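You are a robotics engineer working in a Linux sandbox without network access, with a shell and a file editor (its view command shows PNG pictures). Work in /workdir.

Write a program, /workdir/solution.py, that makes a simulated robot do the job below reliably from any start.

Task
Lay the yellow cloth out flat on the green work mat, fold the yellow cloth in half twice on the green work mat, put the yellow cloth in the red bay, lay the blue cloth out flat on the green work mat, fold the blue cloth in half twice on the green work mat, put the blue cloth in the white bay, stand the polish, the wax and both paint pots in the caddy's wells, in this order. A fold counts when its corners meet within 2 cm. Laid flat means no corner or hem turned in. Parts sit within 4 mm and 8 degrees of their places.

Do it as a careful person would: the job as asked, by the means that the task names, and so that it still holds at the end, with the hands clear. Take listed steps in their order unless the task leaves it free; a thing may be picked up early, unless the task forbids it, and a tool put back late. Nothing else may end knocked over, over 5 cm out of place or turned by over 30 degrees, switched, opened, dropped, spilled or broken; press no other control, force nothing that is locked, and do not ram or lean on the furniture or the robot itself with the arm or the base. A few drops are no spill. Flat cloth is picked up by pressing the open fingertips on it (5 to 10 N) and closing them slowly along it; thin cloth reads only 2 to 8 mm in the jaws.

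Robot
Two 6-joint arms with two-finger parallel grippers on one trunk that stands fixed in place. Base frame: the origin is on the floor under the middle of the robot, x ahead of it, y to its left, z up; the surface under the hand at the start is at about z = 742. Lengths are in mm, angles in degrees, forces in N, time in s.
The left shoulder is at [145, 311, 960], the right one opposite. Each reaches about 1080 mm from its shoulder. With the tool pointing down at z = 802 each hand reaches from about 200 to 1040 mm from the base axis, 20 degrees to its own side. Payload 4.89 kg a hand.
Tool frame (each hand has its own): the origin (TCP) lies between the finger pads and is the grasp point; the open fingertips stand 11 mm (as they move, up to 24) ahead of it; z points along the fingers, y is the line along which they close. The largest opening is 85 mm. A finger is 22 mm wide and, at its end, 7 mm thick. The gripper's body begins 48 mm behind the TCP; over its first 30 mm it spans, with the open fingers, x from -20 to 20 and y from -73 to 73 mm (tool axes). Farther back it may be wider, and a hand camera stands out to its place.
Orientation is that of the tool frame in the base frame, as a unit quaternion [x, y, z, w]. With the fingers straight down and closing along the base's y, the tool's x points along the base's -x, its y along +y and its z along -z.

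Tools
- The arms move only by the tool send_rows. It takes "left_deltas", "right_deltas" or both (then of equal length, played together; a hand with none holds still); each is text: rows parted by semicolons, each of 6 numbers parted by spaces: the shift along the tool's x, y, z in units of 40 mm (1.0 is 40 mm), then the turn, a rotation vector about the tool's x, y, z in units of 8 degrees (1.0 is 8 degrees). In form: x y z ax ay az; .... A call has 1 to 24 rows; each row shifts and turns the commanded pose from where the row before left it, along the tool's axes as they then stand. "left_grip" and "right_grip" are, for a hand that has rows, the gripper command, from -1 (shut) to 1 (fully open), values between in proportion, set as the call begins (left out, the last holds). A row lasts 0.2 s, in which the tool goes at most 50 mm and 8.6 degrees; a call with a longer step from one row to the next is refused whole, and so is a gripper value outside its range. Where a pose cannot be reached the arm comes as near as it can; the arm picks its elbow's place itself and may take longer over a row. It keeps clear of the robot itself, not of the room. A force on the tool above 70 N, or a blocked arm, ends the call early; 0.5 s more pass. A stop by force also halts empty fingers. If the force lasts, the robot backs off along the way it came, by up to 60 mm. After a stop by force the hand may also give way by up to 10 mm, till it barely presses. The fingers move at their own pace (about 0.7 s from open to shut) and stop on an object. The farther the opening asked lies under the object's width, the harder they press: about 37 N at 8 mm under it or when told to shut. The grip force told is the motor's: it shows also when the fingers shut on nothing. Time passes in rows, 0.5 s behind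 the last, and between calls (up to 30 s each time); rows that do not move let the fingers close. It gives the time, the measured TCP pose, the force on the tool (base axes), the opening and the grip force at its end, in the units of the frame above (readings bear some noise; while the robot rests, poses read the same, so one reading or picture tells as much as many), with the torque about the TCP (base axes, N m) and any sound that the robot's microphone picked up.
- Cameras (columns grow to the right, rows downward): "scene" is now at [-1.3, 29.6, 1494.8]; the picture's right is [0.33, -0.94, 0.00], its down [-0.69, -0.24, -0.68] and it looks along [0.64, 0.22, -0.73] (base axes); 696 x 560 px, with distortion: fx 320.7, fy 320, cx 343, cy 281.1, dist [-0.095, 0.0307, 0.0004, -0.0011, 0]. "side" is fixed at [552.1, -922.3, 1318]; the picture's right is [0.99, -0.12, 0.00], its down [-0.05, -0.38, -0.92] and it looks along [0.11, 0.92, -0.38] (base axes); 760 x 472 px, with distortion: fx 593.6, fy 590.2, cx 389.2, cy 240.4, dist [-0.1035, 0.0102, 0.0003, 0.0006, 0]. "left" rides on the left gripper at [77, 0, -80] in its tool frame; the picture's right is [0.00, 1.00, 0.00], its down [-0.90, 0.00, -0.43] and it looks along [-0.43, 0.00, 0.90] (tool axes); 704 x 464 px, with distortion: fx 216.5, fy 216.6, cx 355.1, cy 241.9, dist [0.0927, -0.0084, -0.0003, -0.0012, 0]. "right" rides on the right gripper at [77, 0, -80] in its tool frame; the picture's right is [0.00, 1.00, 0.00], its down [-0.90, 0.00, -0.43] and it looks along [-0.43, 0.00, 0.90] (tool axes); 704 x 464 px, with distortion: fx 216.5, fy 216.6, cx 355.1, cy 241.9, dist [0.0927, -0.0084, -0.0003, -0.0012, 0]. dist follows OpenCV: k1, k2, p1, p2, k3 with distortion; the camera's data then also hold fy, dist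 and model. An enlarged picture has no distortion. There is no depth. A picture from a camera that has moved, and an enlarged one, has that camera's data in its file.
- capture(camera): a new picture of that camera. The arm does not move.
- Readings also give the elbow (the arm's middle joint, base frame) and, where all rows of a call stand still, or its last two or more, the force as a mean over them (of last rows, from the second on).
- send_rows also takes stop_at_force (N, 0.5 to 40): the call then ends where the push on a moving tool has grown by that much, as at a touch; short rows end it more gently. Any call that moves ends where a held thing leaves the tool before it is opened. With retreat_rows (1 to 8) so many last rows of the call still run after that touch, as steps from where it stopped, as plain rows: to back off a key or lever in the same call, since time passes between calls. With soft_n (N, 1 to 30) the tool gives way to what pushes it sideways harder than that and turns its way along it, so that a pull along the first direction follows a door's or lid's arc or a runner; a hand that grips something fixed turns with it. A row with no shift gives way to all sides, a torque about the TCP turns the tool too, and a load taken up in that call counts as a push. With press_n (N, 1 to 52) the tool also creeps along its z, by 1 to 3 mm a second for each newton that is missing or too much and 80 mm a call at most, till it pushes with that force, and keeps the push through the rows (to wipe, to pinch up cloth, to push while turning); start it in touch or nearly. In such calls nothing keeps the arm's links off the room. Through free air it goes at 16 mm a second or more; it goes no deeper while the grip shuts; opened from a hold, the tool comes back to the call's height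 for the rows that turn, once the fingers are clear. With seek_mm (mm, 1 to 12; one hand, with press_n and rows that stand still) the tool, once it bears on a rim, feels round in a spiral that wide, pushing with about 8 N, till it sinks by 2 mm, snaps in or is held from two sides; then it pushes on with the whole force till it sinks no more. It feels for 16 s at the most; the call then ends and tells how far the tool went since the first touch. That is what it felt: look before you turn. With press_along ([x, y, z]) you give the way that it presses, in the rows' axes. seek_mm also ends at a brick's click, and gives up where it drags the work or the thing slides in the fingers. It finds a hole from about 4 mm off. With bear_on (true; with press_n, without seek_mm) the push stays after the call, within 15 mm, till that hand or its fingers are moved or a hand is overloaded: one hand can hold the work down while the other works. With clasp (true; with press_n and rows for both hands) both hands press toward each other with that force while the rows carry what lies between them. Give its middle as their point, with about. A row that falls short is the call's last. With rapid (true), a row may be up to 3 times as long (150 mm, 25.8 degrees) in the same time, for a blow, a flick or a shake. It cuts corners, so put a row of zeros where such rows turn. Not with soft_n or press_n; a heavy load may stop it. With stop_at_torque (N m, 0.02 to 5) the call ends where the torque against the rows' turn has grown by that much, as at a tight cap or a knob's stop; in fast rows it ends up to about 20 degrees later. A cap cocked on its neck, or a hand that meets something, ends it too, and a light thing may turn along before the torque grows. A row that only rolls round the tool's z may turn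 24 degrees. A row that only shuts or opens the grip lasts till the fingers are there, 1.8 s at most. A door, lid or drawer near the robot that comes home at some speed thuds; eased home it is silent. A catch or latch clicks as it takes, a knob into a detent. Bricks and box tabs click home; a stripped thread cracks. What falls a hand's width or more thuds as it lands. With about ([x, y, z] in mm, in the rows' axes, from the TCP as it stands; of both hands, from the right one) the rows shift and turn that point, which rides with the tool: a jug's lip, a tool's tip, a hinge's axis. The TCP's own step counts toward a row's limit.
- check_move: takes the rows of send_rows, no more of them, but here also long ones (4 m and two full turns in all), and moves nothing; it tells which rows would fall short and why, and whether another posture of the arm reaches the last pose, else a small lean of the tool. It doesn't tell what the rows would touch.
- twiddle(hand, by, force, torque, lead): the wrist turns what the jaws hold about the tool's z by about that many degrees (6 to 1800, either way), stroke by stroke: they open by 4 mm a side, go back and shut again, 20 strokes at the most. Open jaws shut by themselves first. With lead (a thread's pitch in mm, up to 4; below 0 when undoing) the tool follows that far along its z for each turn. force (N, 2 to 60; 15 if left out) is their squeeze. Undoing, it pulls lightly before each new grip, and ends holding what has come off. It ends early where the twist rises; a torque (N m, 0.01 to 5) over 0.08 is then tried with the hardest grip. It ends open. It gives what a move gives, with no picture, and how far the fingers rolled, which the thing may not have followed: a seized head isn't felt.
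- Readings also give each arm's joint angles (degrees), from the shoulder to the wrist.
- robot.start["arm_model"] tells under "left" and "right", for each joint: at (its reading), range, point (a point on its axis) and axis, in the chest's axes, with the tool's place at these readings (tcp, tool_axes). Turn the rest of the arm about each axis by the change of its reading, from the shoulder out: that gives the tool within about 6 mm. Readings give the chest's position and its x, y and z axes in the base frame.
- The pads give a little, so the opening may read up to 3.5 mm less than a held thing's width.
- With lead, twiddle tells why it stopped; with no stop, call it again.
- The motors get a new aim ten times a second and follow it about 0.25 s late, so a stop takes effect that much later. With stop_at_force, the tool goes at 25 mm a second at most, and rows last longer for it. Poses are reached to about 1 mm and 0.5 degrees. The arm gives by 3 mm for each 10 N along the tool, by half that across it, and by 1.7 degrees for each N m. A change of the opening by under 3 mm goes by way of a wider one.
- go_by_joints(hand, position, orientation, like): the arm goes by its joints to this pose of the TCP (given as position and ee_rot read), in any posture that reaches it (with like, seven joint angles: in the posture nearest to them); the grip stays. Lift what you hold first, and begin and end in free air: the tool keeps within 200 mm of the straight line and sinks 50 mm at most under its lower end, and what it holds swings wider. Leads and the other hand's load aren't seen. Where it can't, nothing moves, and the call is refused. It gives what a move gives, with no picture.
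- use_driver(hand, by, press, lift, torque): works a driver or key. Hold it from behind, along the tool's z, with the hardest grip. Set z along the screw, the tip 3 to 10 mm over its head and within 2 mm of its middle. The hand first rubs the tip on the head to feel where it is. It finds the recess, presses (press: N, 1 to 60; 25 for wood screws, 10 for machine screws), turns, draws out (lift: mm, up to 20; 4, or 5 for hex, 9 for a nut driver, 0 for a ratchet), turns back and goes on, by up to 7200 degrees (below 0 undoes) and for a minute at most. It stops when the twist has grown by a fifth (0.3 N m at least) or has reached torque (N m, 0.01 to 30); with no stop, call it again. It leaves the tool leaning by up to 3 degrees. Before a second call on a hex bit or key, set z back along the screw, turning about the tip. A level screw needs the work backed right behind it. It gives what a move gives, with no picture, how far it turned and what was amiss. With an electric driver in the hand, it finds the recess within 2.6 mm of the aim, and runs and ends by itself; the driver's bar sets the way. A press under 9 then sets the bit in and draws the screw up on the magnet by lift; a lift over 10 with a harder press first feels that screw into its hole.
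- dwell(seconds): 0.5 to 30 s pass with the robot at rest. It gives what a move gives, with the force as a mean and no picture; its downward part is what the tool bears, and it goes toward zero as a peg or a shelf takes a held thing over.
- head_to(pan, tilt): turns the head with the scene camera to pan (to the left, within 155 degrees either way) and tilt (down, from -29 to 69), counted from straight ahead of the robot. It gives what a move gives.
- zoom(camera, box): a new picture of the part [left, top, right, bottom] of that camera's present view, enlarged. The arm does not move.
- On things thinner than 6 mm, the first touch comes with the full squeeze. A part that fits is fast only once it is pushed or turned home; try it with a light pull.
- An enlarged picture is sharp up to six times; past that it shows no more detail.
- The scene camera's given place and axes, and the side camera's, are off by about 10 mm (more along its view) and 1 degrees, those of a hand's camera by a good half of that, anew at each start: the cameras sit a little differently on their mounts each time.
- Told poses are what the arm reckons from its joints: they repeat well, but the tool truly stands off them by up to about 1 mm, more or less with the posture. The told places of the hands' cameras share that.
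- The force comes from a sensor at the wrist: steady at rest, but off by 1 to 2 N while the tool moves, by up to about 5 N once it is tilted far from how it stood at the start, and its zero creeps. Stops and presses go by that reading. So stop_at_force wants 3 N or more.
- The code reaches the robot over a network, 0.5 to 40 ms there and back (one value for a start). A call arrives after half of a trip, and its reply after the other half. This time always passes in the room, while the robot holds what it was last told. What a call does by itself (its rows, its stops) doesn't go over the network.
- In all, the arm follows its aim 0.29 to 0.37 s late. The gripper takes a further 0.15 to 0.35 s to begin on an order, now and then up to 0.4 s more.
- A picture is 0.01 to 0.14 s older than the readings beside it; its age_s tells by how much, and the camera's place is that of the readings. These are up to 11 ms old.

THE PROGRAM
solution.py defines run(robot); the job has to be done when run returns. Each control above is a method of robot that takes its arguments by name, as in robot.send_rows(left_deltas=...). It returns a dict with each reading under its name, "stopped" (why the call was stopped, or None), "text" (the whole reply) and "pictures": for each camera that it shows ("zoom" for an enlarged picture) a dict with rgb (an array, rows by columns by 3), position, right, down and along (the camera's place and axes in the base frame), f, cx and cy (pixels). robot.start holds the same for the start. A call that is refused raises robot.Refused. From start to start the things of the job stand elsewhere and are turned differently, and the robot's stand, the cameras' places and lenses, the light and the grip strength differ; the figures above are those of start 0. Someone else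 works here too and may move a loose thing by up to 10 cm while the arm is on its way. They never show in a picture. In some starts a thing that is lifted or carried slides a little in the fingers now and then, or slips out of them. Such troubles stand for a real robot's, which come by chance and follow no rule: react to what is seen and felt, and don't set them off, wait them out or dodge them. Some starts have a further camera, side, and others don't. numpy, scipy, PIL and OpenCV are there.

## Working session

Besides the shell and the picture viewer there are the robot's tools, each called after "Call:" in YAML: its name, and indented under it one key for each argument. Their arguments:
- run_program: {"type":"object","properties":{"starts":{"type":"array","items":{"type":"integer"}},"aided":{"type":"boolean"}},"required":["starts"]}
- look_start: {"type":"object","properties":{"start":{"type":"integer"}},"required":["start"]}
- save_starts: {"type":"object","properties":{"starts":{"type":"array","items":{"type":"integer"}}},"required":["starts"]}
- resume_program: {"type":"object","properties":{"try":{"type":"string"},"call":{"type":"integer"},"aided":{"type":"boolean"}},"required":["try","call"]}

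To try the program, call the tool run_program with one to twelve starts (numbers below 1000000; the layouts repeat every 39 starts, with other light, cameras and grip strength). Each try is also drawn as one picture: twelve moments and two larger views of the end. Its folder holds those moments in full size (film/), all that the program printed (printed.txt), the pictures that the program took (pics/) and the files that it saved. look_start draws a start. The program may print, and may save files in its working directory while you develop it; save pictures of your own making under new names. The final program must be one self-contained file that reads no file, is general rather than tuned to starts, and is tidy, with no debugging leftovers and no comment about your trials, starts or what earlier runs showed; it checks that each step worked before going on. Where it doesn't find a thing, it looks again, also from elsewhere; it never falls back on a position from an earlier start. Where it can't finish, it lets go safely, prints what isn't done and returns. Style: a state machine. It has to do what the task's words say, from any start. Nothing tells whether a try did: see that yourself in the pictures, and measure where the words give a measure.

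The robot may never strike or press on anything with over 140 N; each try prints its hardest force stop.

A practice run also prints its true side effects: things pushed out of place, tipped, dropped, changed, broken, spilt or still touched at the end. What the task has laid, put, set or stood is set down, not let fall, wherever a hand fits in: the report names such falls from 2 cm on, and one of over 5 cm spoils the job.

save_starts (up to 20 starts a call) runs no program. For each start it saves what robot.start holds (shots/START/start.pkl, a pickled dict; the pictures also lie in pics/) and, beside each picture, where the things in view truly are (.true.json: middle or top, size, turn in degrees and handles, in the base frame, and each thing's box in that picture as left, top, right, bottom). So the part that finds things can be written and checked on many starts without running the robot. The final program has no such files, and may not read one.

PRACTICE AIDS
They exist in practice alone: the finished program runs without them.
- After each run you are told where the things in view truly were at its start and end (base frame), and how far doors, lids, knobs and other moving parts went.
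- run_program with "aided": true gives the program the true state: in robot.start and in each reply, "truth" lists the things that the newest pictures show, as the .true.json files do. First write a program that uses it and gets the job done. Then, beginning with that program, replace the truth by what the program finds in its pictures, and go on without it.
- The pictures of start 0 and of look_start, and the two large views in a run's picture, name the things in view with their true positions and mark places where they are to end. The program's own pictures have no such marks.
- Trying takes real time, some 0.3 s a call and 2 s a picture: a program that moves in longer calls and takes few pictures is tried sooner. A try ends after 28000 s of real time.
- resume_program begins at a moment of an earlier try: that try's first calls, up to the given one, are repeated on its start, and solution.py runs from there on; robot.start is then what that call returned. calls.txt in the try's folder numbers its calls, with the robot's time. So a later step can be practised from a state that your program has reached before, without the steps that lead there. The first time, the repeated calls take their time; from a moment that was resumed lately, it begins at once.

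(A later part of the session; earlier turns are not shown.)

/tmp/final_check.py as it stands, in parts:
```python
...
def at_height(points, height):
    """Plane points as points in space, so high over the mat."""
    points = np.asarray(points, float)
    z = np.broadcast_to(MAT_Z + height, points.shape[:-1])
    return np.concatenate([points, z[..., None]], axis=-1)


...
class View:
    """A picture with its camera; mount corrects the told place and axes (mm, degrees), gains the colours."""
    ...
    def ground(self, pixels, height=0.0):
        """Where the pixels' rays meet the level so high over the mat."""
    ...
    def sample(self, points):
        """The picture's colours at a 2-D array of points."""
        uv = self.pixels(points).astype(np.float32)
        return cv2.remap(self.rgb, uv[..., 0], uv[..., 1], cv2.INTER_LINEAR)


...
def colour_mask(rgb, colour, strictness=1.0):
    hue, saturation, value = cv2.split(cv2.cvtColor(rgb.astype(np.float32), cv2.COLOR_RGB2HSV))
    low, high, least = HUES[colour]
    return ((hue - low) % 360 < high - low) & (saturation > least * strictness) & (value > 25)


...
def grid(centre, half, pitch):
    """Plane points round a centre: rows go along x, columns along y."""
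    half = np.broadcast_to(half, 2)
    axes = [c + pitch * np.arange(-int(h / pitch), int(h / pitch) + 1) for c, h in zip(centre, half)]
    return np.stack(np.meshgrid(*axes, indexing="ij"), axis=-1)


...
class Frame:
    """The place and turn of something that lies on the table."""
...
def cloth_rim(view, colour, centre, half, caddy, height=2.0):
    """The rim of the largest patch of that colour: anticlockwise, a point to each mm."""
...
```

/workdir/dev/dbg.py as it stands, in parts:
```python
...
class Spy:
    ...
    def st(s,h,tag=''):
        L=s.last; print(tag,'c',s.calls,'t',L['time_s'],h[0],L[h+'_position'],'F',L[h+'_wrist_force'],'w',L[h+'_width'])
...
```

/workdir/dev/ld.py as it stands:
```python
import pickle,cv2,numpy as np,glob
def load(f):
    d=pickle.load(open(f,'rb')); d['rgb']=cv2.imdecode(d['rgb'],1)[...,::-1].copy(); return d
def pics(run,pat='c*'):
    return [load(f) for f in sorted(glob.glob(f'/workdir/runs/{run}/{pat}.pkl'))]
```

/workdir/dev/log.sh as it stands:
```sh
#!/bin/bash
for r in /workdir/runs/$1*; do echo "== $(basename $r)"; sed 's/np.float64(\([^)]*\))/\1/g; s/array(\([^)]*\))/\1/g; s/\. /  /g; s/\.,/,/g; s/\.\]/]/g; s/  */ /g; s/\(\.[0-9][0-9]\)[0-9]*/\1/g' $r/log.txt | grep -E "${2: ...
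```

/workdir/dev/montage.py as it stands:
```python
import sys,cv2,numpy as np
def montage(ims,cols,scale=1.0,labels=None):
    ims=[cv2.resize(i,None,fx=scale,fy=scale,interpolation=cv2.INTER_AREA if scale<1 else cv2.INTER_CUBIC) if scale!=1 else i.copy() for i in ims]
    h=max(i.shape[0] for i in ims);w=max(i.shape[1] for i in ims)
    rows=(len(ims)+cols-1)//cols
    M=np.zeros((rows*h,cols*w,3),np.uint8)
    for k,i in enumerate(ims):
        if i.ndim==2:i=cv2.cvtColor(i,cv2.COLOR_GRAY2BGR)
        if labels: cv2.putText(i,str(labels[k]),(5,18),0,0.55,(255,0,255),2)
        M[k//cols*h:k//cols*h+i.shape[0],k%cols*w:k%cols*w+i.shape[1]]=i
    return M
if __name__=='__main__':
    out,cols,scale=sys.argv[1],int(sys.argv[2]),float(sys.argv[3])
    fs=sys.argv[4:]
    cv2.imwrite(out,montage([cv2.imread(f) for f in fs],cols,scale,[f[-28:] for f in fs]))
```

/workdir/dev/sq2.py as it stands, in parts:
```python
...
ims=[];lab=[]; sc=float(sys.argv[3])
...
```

```bash
cd /workdir; dev/log.sh 102 'strip|check_square|check_bay >|shortfall|overweight|tip ' 120 200 | grep -v "check_bay > check_bay.*xx" | sed 's/ T *$//; s/check_//g' | awk '/^==/{print; next} {sub(/ [0-9]+s\]/,"]"); printf "%s%s", $0, ($0 ~ /shortfall|tip/ ? "\n" : " ")}' | sed 's/\. / /g; s/\.\]/]/g; s/\[ /[/g' | cut -c1-260
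```

```text
== 102_start2000
[162] tip 2
[173] overweight [4 -17] [-4 4] [181] strip [80 66 82 313 -47 316] [247 129] [2 3 1] [194] shortfall [16 5.8]
[194] Y square > trail 0.27 [130 131 142 131] [2 3 13 6] u10.9 [385] tip 2
[397] overweight [-3 -6] [-11 2] [451] tip 16
[474] tip 2
[486] overweight [5 -10] [-3 4] [494] strip [84 63 83 311 -43 313] [248 126] [8 3 1] [507] shortfall [5.3 2.8]
[507] Y square > put_away 0.26 [136 126 131 127] [3 4 4 2] u3.5 [530] Y bay > bay 0.22 [110 121 128 98] [6 0 4 3] u5.2 [530] shortfall [-0 2.5]
[696] tip 4
[708] overweight [-8 -8] [5 4] [716] strip [80 69 85 314 -46 314] [245 131] [3 3 2] [729] shortfall [-8.1 7.5]
[729] B square > put_away 0.27 [130 128 136 128] [2 2 8 2] u3.2 [753] B bay > bay 0.24 [118 114 132 133] [7 4 3 5] u4.4 [753] shortfall [1.2 -0 ]
== 102_start2001
[136] tip 12
[168] tip 3
[180] overweight [12 5] [-2 0] [188] strip [125 65 126 310 -6 313] [245 132] [5 1 4] [201] shortfall [1.4 2.1]
[201] Y square > put_away 0.26 [133 129 129 126] [3 4 2 2] u3.7 [226] Y bay > bay 0.24 [116 128 124 123] [4 0 1 1] u3.9 [226] shortfall [3.3 15.6]
[325] tip 1
[337] overweight [16 6] [0 0] [345] strip [124 63 123 314 -5 316] [251 128] [5 2 2] [358] shortfall [7.1 1.3]
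[358] B square > put_away 0.26 [133 128 133 126] [2 2 3 2] u3.3 [382] B bay > bay 0.24 [112 130 130 110] [3 3 3 3] u4.3 [382] shortfall [-0 2.2]
== 102_start2002
[198] tip 4
[211] overweight [11 -5] [-6 4] [219] strip [78 67 76 319 -51 316] [252 127] [4 8 7] [232] shortfall [13.7 8.7]
[232] Y square > put_away 0.27 [134 135 132 128] [2 3 8 4] u3.6 [256] Y bay > bay 0.25 [116 131 133 131] [3 5 5 7] u4.2 [256] shortfall [-0 -1.8]
[333] tip 5
[346] overweight [14 -5] [0 3] [354] strip [81 69 80 317 -48 315] [248 128] [3 3 3] [367] shortfall [3.1 2 ]
[367] B square > put_away 0.26 [128 132 125 126] [2 2 2 2] u3.4 [391] B bay > bay 0.24 [110 137 126 136] [9 8 3 1] u6.0 [391] shortfall [22.6 1.9]
[475] tip 2
[487] overweight [14 0] [-1 2] [495] strip [83 64 81 315 -48 315] [252 129] [7 2 1] [508] shortfall [23.5 10.4]
[508] B square > trail 0.25 [134 125 127 126] [2 5 3 2] u4.2 [709] tip 5
[721] overweight [9 -2] [1 3] [729] strip [79 66 82 310 -46 316] [244 128] [5 4 1] [742] shortfall [24 1.8]
[742] B square > trail 0.26 [133 124 130 127] [2 3 2 2] u4.0 [814] tip 4
[827] overweight [19 -4] [-3 3] [835] strip [82 58 77 316 -48 314] [258 125] [8 4 3] [848] shortfall [18.9 16.7]
[848] B square > trail 0.26 [133 135 126 122] [1 7 4 2] u3.8 == 102_start2003
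[122] tip 4
[137] overweight [9 -16] [-2 1] [145] strip [122 64 121 313 -6 316] [249 127] [5 2 2] [158] shortfall [19.5 8 ]
[158] Y square > trail 0.27 [134 131 131 128] [2 3 5 3] u2.6 [240] tip 6
[306] tip 2
[318] overweight [13 -7] [-1 2] [326] strip [121 65 122 317 -4 315] [252 126] [2 2 2] [339] shortfall [0.5 1.6]
[339] Y square > put_away 0.27 [131 132 127 127] [1 4 3 1] u2.7 [362] Y bay > bay 0.24 [118 133 130 102] [2 2 2 6] u5.0 [362] shortfall [2 1.2]
[524] tip 3
[537] overweight [3 -9] [4 3] [545] strip [128 63 124 314 -4 316] [251 128] [4 1 3] [558] shortfall [0.8 9.9]
[558] B square > put_away 0.26 [135 128 125 126] [3 3 2 1] u3.0 [581] B bay > bay 0.25 [118 132 129 131] [5 5 4 2] u3.3 [581] shortfall [-1.8 0 ]
== 102_start2004
== 102_start2005
[148] tip 0
[160] overweight [2 2] [0 0] [168] strip [116 65 123 311 -4 311] [246 127] [4 3 1] [181] shortfall [16.4 14.6]
[181] Y square > trail 0.27 [133 129 134 124] [2 5 8 2] u4.0 [602] tip 2
[614] overweight [3 -5] [1 2] [622] strip [123 71 124 312 -5 312] [241 129] [1 5 1] [635] shortfall [0.4 10.9]
[635] Y square > put_away 0.26 [134 128 130 127] [2 4 8 2] u3.6 [659] Y bay > bay 0.25 [119 133 132 130] [9 5 8 2] u3.6 [659] shortfall [-0 15.9]
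[802] tip 0
[813] overweight [7 -3] [-3 2] [821] strip [125 66 127 311 -4 312] [244 131] [2 1 1] [834] shortfall [-0.9 14.6]
[834] B square > put_away 0.26 [130 128 129 125] [2 3 3 1] u3.0 == 102_start2006
[136] tip 3
[149] overweight [-2 1] [-3 -1] [157] strip [120 57 124 314 -4 313] [257 128] [6 3 2] [170] shortfall [20.6 13 ]
[170] Y square > trail 0.26 [133 133 129 127] [2 3 5 1] u3.5 [296] tip 2
[308] overweight [1 -3] [0 2] [316] strip [118 61 122 312 -4 319] [251 126] [5 2 1] [329] shortfall [9.2 0.8]
[329] Y square > put_away 0.26 [131 128 126 127] [2 3 2 1] u3.0 [354] Y bay > bay 0.23 [116 122 127 127] [5 4 6 1] u3.7 [354] shortfall [-0 3.6]
[420] tip 2
[432] overweight [1 -3] [-1 3] [440] strip [126 56 126 312 -4 313] [255 130] [5 5 3] [453] shortfall [0.2 13.8]
[453] B square > put_away 0.26 [129 131 125 125] [2 2 2 2] u3.2 [477] B bay > bay 0.24 [112 138 130 122] [9 6 7 1] u4.6 [477] shortfall [-0 21.9]
[576] tip 2
[588] overweight [-3 -6] [2 3] [596] strip [127 68 127 308 -0 315] [240 127] [6 2 4] [609] shortfall [10.3 2.6]
[609] B square > put_away 0.26 [138 119 128 127] [2 4 1 4] u2.7 [633] B bay > bay 0.23 [110 123 129 126] [6 1 3 6] u7.0 [633] shortfall [2.7 1.3]
== 102_start2007
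[232] tip 0
[244] overweight [2 -21] [-3 0] [252] strip [118 69 119 314 -8 317] [246 127] [4 2 2] [265] shortfall [21.8 -1.6]
[265] Y square > trail 0.27 [129 130 139 129] [2 2 7 4] u3.4 [344] tip 2
[355] overweight [-7 -16] [2 11] [380] tip 3
[392] overweight [-4 -17] [-2 15] [427] tip 1
[438] overweight [-1 -16] [-2 2] [446] strip [121 64 124 311 -7 316] [247 132] [3 1 5] [459] shortfall [1.8 6.8]
[459] Y square > put_away 0.26 [124 132 126 125] [4 3 3 4] u4.4 [482] Y bay > bay 0.24 [114 125 127 109] [2 1 1 5] u3.8 [482] shortfall [24.9 10.8]
[612] tip 17
[656] tip 0
[669] overweight [0 -13] [3 -2] [677] strip [125 66 126 310 -1 315] [244 127] [3 4 2] [690] shortfall [1 1.3]
[690] Y square > trail 0.26 [130 129 130 127] [2 1 2 2] u14.5 [830] tip 8
== 102_start2008
[123] tip 7
[146] tip 5
[168] tip 3
[179] overweight [6 -8] [4 -1] [187] strip [78 68 83 314 -45 316] [246 128] [4 4 0] [200] shortfall [3.1 5.4]
[200] Y square > put_away 0.26 [133 130 129 131] [2 3 5 4] u3.5 [224] Y bay > bay 0.24 [110 130 126 132] [3 3 6 3] u4.3 [224] shortfall [18.5 0.8]
[295] tip 3
[309] overweight [4 -7] [-2 0] [317] strip [79 69 82 316 -47 315] [247 130] [5 4 1] [330] shortfall [-0.3 15 ]
[330] Y square > trail 0.27 [133 139 137 116] [2 6 13 1] u3.4 [414] tip 3
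[427] overweight [-4 -15] [3 -1] [435] strip [74 61 83 308 -43 313] [248 126] [0 2 1] [448] shortfall [19.2 9.1]
[448] Y square > trail 0.26 [133 131 132 120] [4 3 5 2] u3.3 [555] tip 2
[567] overweight [-1 -15] [4 4] [575] strip [79 69 83 314 -46 318] [245 129] [1 2 2] [588] shortfall [5.6 0.6]
[588] Y square > put_away 0.26 [132 125 135 127] [2 2 5 2] u3.3 [612] Y bay > bay 0.24 [113 128 131 118] [0 4 5 1] u4.2 [612] shortfall [-0 2.4]
[700] tip 4
[712] overweight [-3 -19] [3 6] [720] strip [79 53 82 313 -46 313] [260 128] [4 4 1] [733] shortfall [1.7 12.6]
[733] B square > put_away 0.26 [133 133 130 125] [1 5 7 2] u3.6 [757] B bay > bay 0.24 [115 130 132 129] [3 7 10 4] u3.6 [757] shortfall [-7.5 12.1]
== 102_start2009
[132] tip 2
[143] overweight [-2 0] [-4 -3] [151] strip [77 63 79 316 -48 316] [253 127] [5 4 2] [164] shortfall [3 -0.4]
[164] Y square > put_away 0.27 [132 132 125 130] [2 2 3 4] u3.0 [188] Y bay > bay 0.24 [107 131 125 134] [6 5 3 3] u5.6 [188] shortfall [25.1 -0 ]
[264] tip 1
[277] overweight [-8 -3] [-13 2] [306] tip 2
[319] overweight [-9 1] [2 -1] [327] strip [74 53 78 304 -50 311] [252 128] [8 2 2] [340] shortfall [2.5 -0.7]
[340] Y square > trail 0.25 [130 128 123 122] [4 5 4 2] u17.0 [443] tip 3
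[457] overweight [-12 -15] [-1 0] [465] strip [82 66 85 313 -45 316] [246 130] [1 3 1] [478] shortfall [0.9 8.2]
[478] Y square > put_away 0.26 [132 128 132 127] [2 3 7 2] u3.6 [502] Y bay > bay 0.24 [119 132 127 116] [3 6 5 3] u6.0 [502] shortfall [-3.1 2.9]
[637] tip 2
[650] overweight [-6 -1] [-2 -3] [658] strip [74 60 79 312 -46 317] [252 124] [7 2 0] [671] shortfall [7.6 0 ]
[671] B square > put_away 0.27 [135 130 129 130] [2 3 3 5] u3.1 [696] B bay > bay 0.23 [112 132 130 122] [3 5 1 6] u6.1 [696] shortfall [0.9 0 ]
== 102_start2010
[183] tip 16
[197] tip 3
[209] overweight [-5 3] [2 1] [217] strip [79 65 83 306 -47 313] [242 130] [4 1 2] [230] shortfall [-1.6 4.1]
[230] Y square > put_away 0.26 [133 125 129 127] [2 3 3 2] u3.0 [255] Y bay > bay 0.23 [115 138 128 108] [4 9 5 1] u7.6 [255] shortfall [-2.5 -0 ]
[337] tip 1
[351] overweight [-6 -14] [1 -4] [359] strip [93 60 79 313 -47 312] [253 126] [11 0 1] [372] shortfall [0.8 8.1]
[372] B square > put_away 0.27 [139 126 127 121] [5 3 2 1] u3.6 [395] B bay > bay 0.23 [115 122 140 119] [4 17 7 8] u3.5 [395] shortfall [-0 -2.5]
[459] tip 2
[471] overweight [-1 7] [3 -1] [479] strip [60 61 78 307 -49 311] [246 128] [0 3 1] [492] shortfall [8.7 -2 ]
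[492] B square > trail 0.27 [131 136 135 130] [2 1 14 11] u3.6 [605] tip 2
[619] overweight [-1 2] [-2 3] [627] strip [79 64 79 312 -48 312] [248 127] [2 3 2] [640] shortfall [-2.5 10.5]
[640] B square > put_away 0.26 [133 125 130 131] [3 2 4 5] u3.2 [664] B bay > bay 0.24 [118 124 129 112] [10 0 1 3] u3.8 [664] shortfall [-0 4.8]
== 102_start2011
[133] tip 3
[146] overweight [-28 -1] [-14 2] [176] tip 3
[189] overweight [1 -6] [-1 3] [197] strip [81 64 80 319 -46 317] [255 126] [4 2 1] [210] shortfall [17.7 11.5]
[210] Y square > trail 0.26 [130 131 128 125] [2 1 6 1] u3.4 [313] tip 3
[326] overweight [4 -6] [2 2] [368] tip 4
[381] overweight [6 1] [-42 3] [410] tip 3
[422] overweight [5 -1] [-39 3] [457] tip 3
[470] overweight [3 -9] [1 1] [478] strip [76 54 79 316 -48 311] [262 127] [11 3 0] [491] shortfall [2.2 16.2]
[491] Y square > trail 0.27 [135 136 137 128] [1 3 16 10] u5.2 [627] tip 4
[640] overweight [-21 -13] [23 5] [668] tip 3
[681] overweight [6 -10] [-2 3] [689] strip [82 64 82 315 -46 318] [250 127] [4 4 1] [702] shortfall [-1.3 3.2]
[702] Y square > put_away 0.26 [132 128 125 127] [2 3 4 1] u3.8 [726] Y bay > bay 0.23 [106 117 129 121] [6 0 8 1] u4.3 [726] shortfall [-0 8.4]
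[803] tip 4
[815] overweight [5 -3] [1 1] [823] strip [81 67 83 314 -45 313] [247 128] [3 3 1] [836] shortfall [23.8 0.9]
[836] B square > trail 0.26 [130 134 125 127] [2 4 3 2] u9.2 [923] tip 8
```

```bash
cd /workdir; cat dev/sq2.py; cat > dev/sq3.py <<'EOF'
exec(open('/workdir/dev/sol.py').read())
# sq3.py out cols scale half run:call ...
out,cols,scale,H=sys.argv[1],int(sys.argv[2]),float(sys.argv[3]),eval(sys.argv[4]); ims=[];lab=[]
for a in sys.argv[5:]:
    s,cs=a.split(':'); r=sorted(glob.glob(f'/workdir/runs/*_start{s}'))[-1]; st=pickle.load(open(r+'/state.pk','rb'))
    for c in cs.split(','):
        d=load(f'{r}/c{int(c):04d}_zoom.pkl'); col=d['tag'].split()[1]; v=View(d,st[0]); rim=cloth_rim(v,col,v.ground(v.size/2),260,Frame(st[3],st[4]),6)
        im=v.sample(at_height(grid((rim.max(0)+rim.min(0))/2,H,1/scale),6)); m=colour_mask(im,col,.7); L=im.sum(-1); k=np.median(L[m])
        im=im*(np.clip(L/k,.2,2)**1.2*(400 if col=='blue' else 420)/k)[...,None]
        ims.append(np.clip(im[...,::-1],0,255).astype(np.uint8).copy()); lab.append(f'{s} c{c}')
cv2.imwrite(out,montage(ims,cols,1,lab))
EOF
python3 dev/sq3.py /tmp/m.png 6 1.9 82 2000:194 2002:508,742,848 2003:158 2005:181 2006:170 2007:265,690 2008:330,448 2009:340 2010:492 2011:210,491,836 2002:232 2005:834 &
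python3 dev/sq3.py /tmp/m1.png 6 1.9 82 2000:507,530 2005:635,659 2006:329,354 2002:367,391 2006:453,477 2007:459,482 2008:200,224 2009:164,188 2010:372,395; wait
```

```text
exec(open('/workdir/dev/sol.py').read())
import re
# sq2.py runs cols scale [regex]: rectified squares, far side up
ims=[];lab=[]; sc=float(sys.argv[3])
for r in [r for p in sys.argv[1].split(',') for r in ([p] if os.path.isdir('/workdir/runs/'+p) else runs(p))]:
    if not os.path.exists(f'/workdir/runs/{r}/state.pk'): continue
    st=pickle.load(open(f'/workdir/runs/{r}/state.pk','rb')); K=Frame(st[3],st[4])
    for l in open(f'/workdir/runs/{r}/log.txt'):
        if re.search(sys.argv[4] if len(sys.argv)>4 else 'check_square > put|check_bay >',l):
            c=int(l[1:].split()[0]); d=load(f'/workdir/runs/{r}/c{c:04d}_zoom.pkl'); col='blue' if 'blue' in d['tag'] else 'yellow'; t=d['truth'].get(col+' cloth'); v=View(d,st[0])
            rim=cloth_rim(v,col,v.ground(v.size/2),200,K,8); g=grid((rim.max(0)+rim.min(0))/2,85,1/sc); im=np.clip(v.sample(at_height(g,8))[...,::-1],0,255).astype(np.uint8).copy()
            for i,q in enumerate(t['own_corners'] if t else []):
                q=v.ground(v.pixels(np.array(q,float)),8); cv2.circle(im,(int(round((q[1]-g[0,0,1])*sc)),int(round((q[0]-g[0,0,0])*sc))),2,(255,0,255),1)
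            ims.append(im); lab.append(f"{r[9:]} c{c} {l.split()[-1]}")
cv2.imwrite('/tmp/m.png',montage(ims,int(sys.argv[2]),1,lab))
```

View /tmp/m.png

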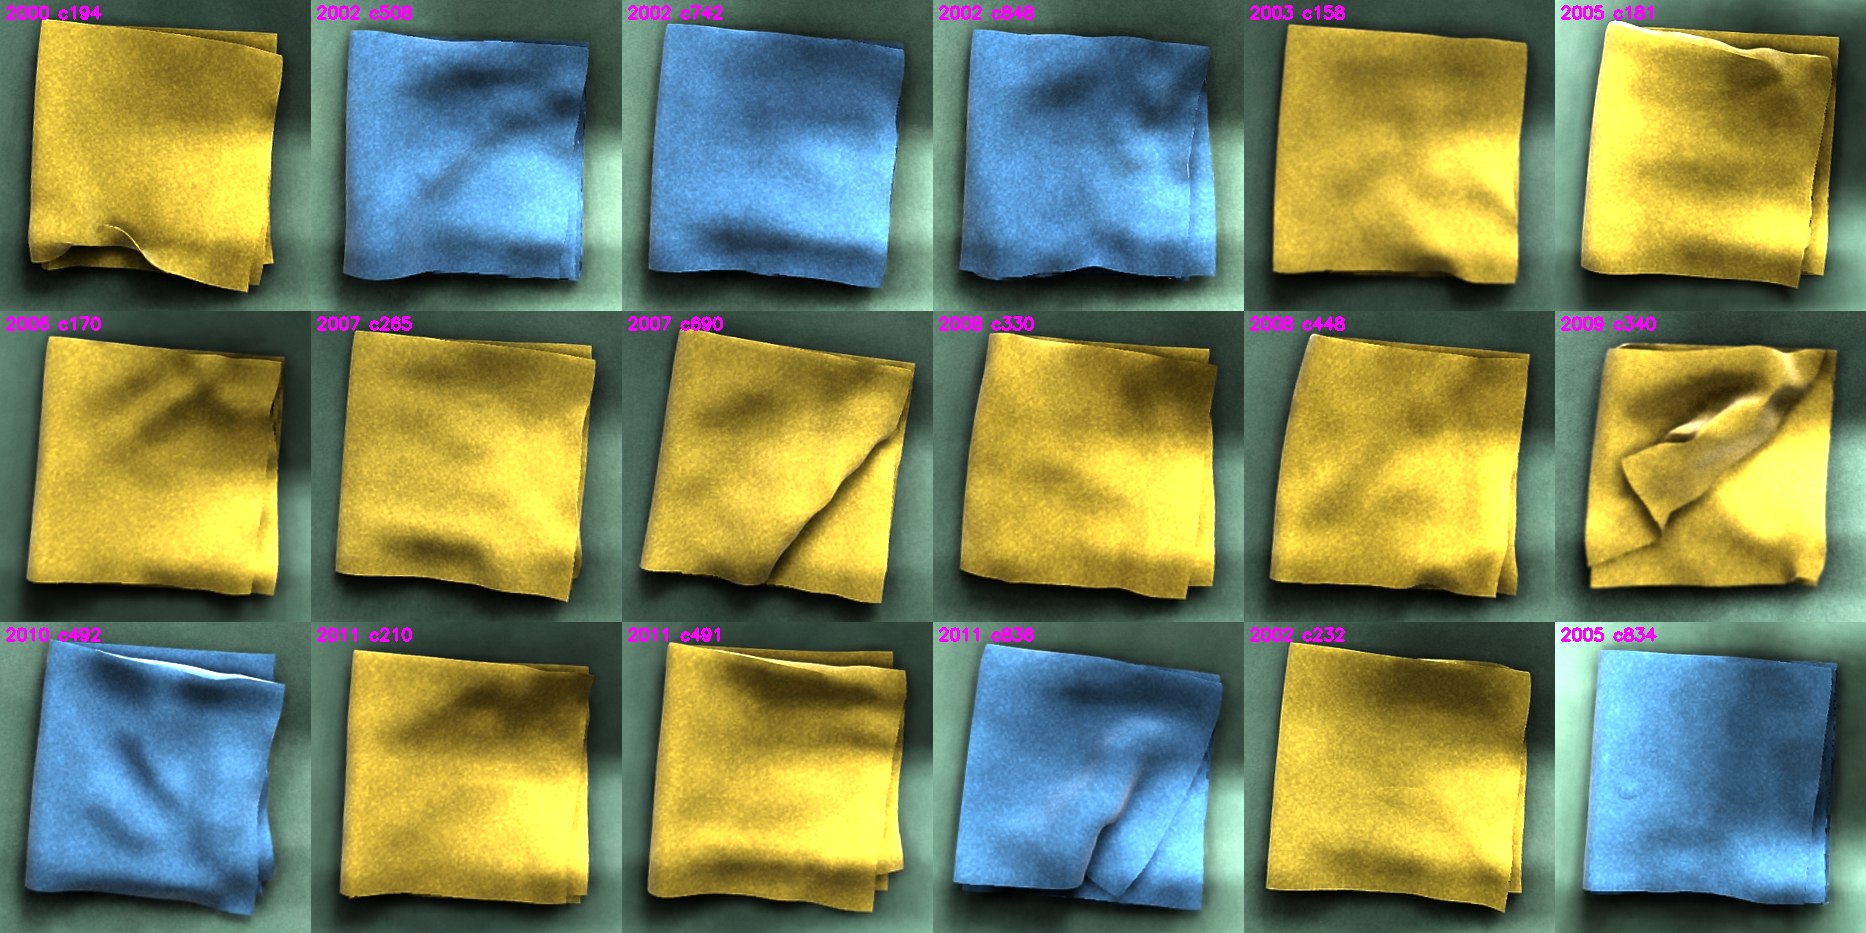

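View /tmp/m1.png

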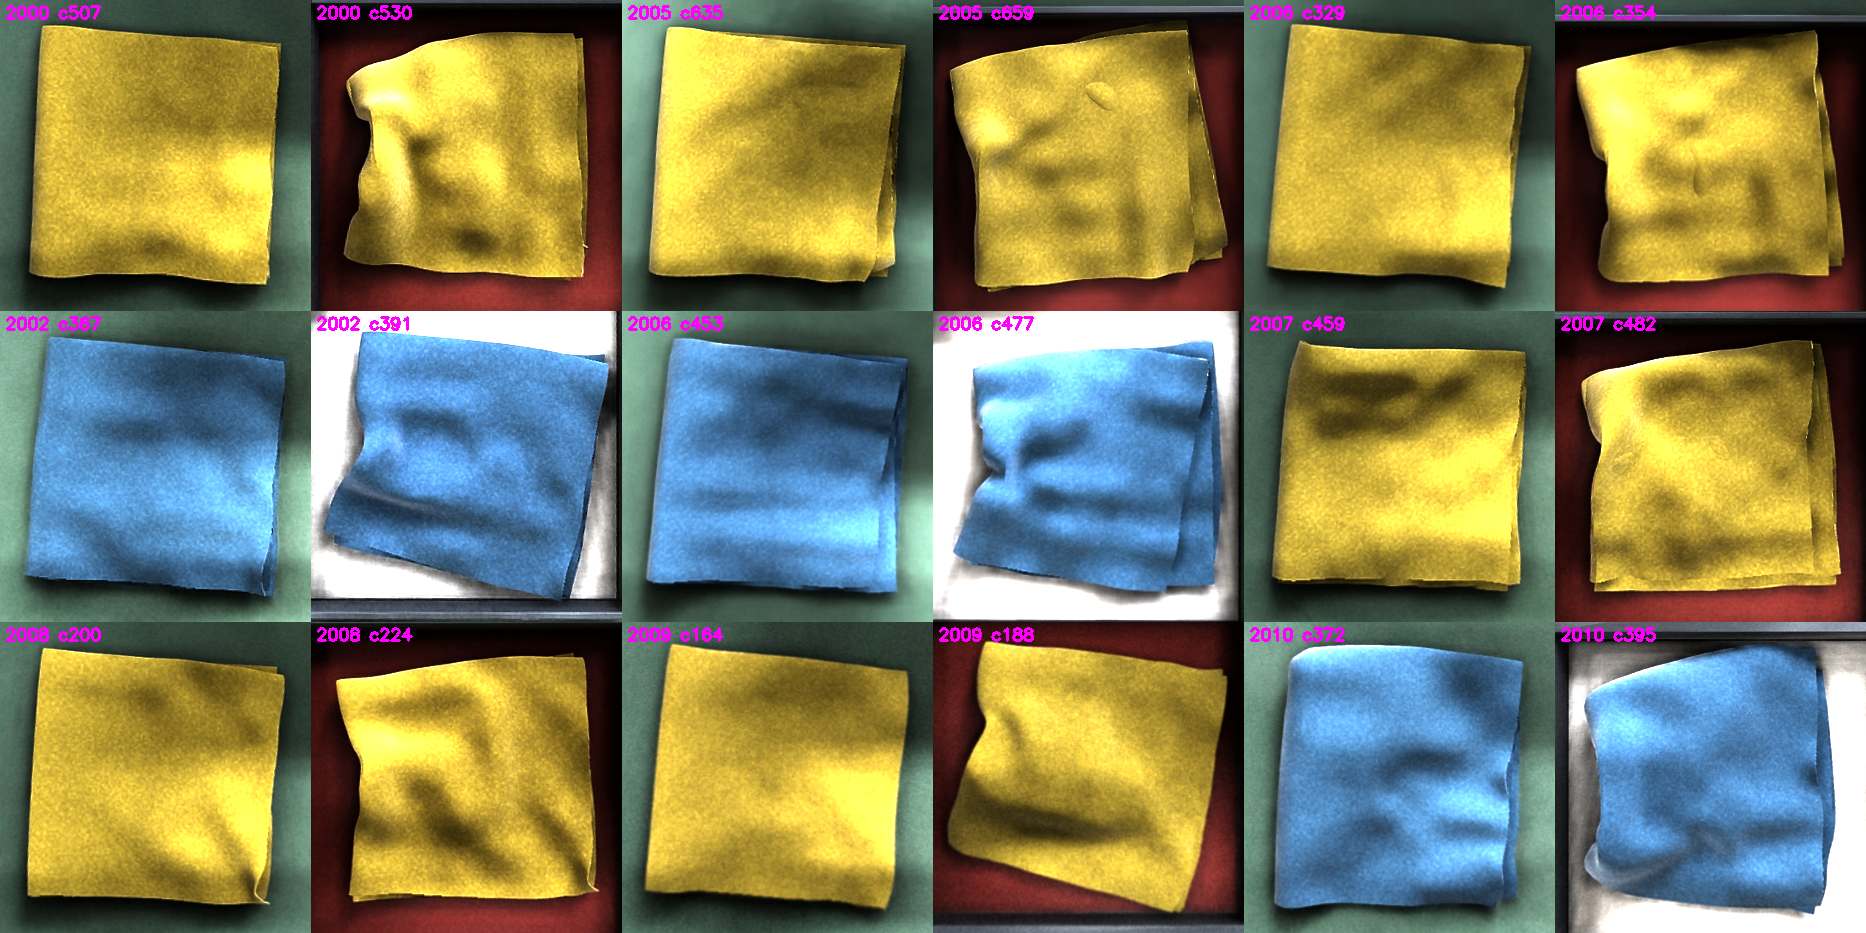

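```bash
cd /workdir; python3 dev/sq3.py /tmp/m.png 3 2.15 '(80,145)' 2000:494,716 2005:622,821 2006:316,596 2001:188,345 2008:575,720 2009:465 2003:545
```

```text
(no output)
```

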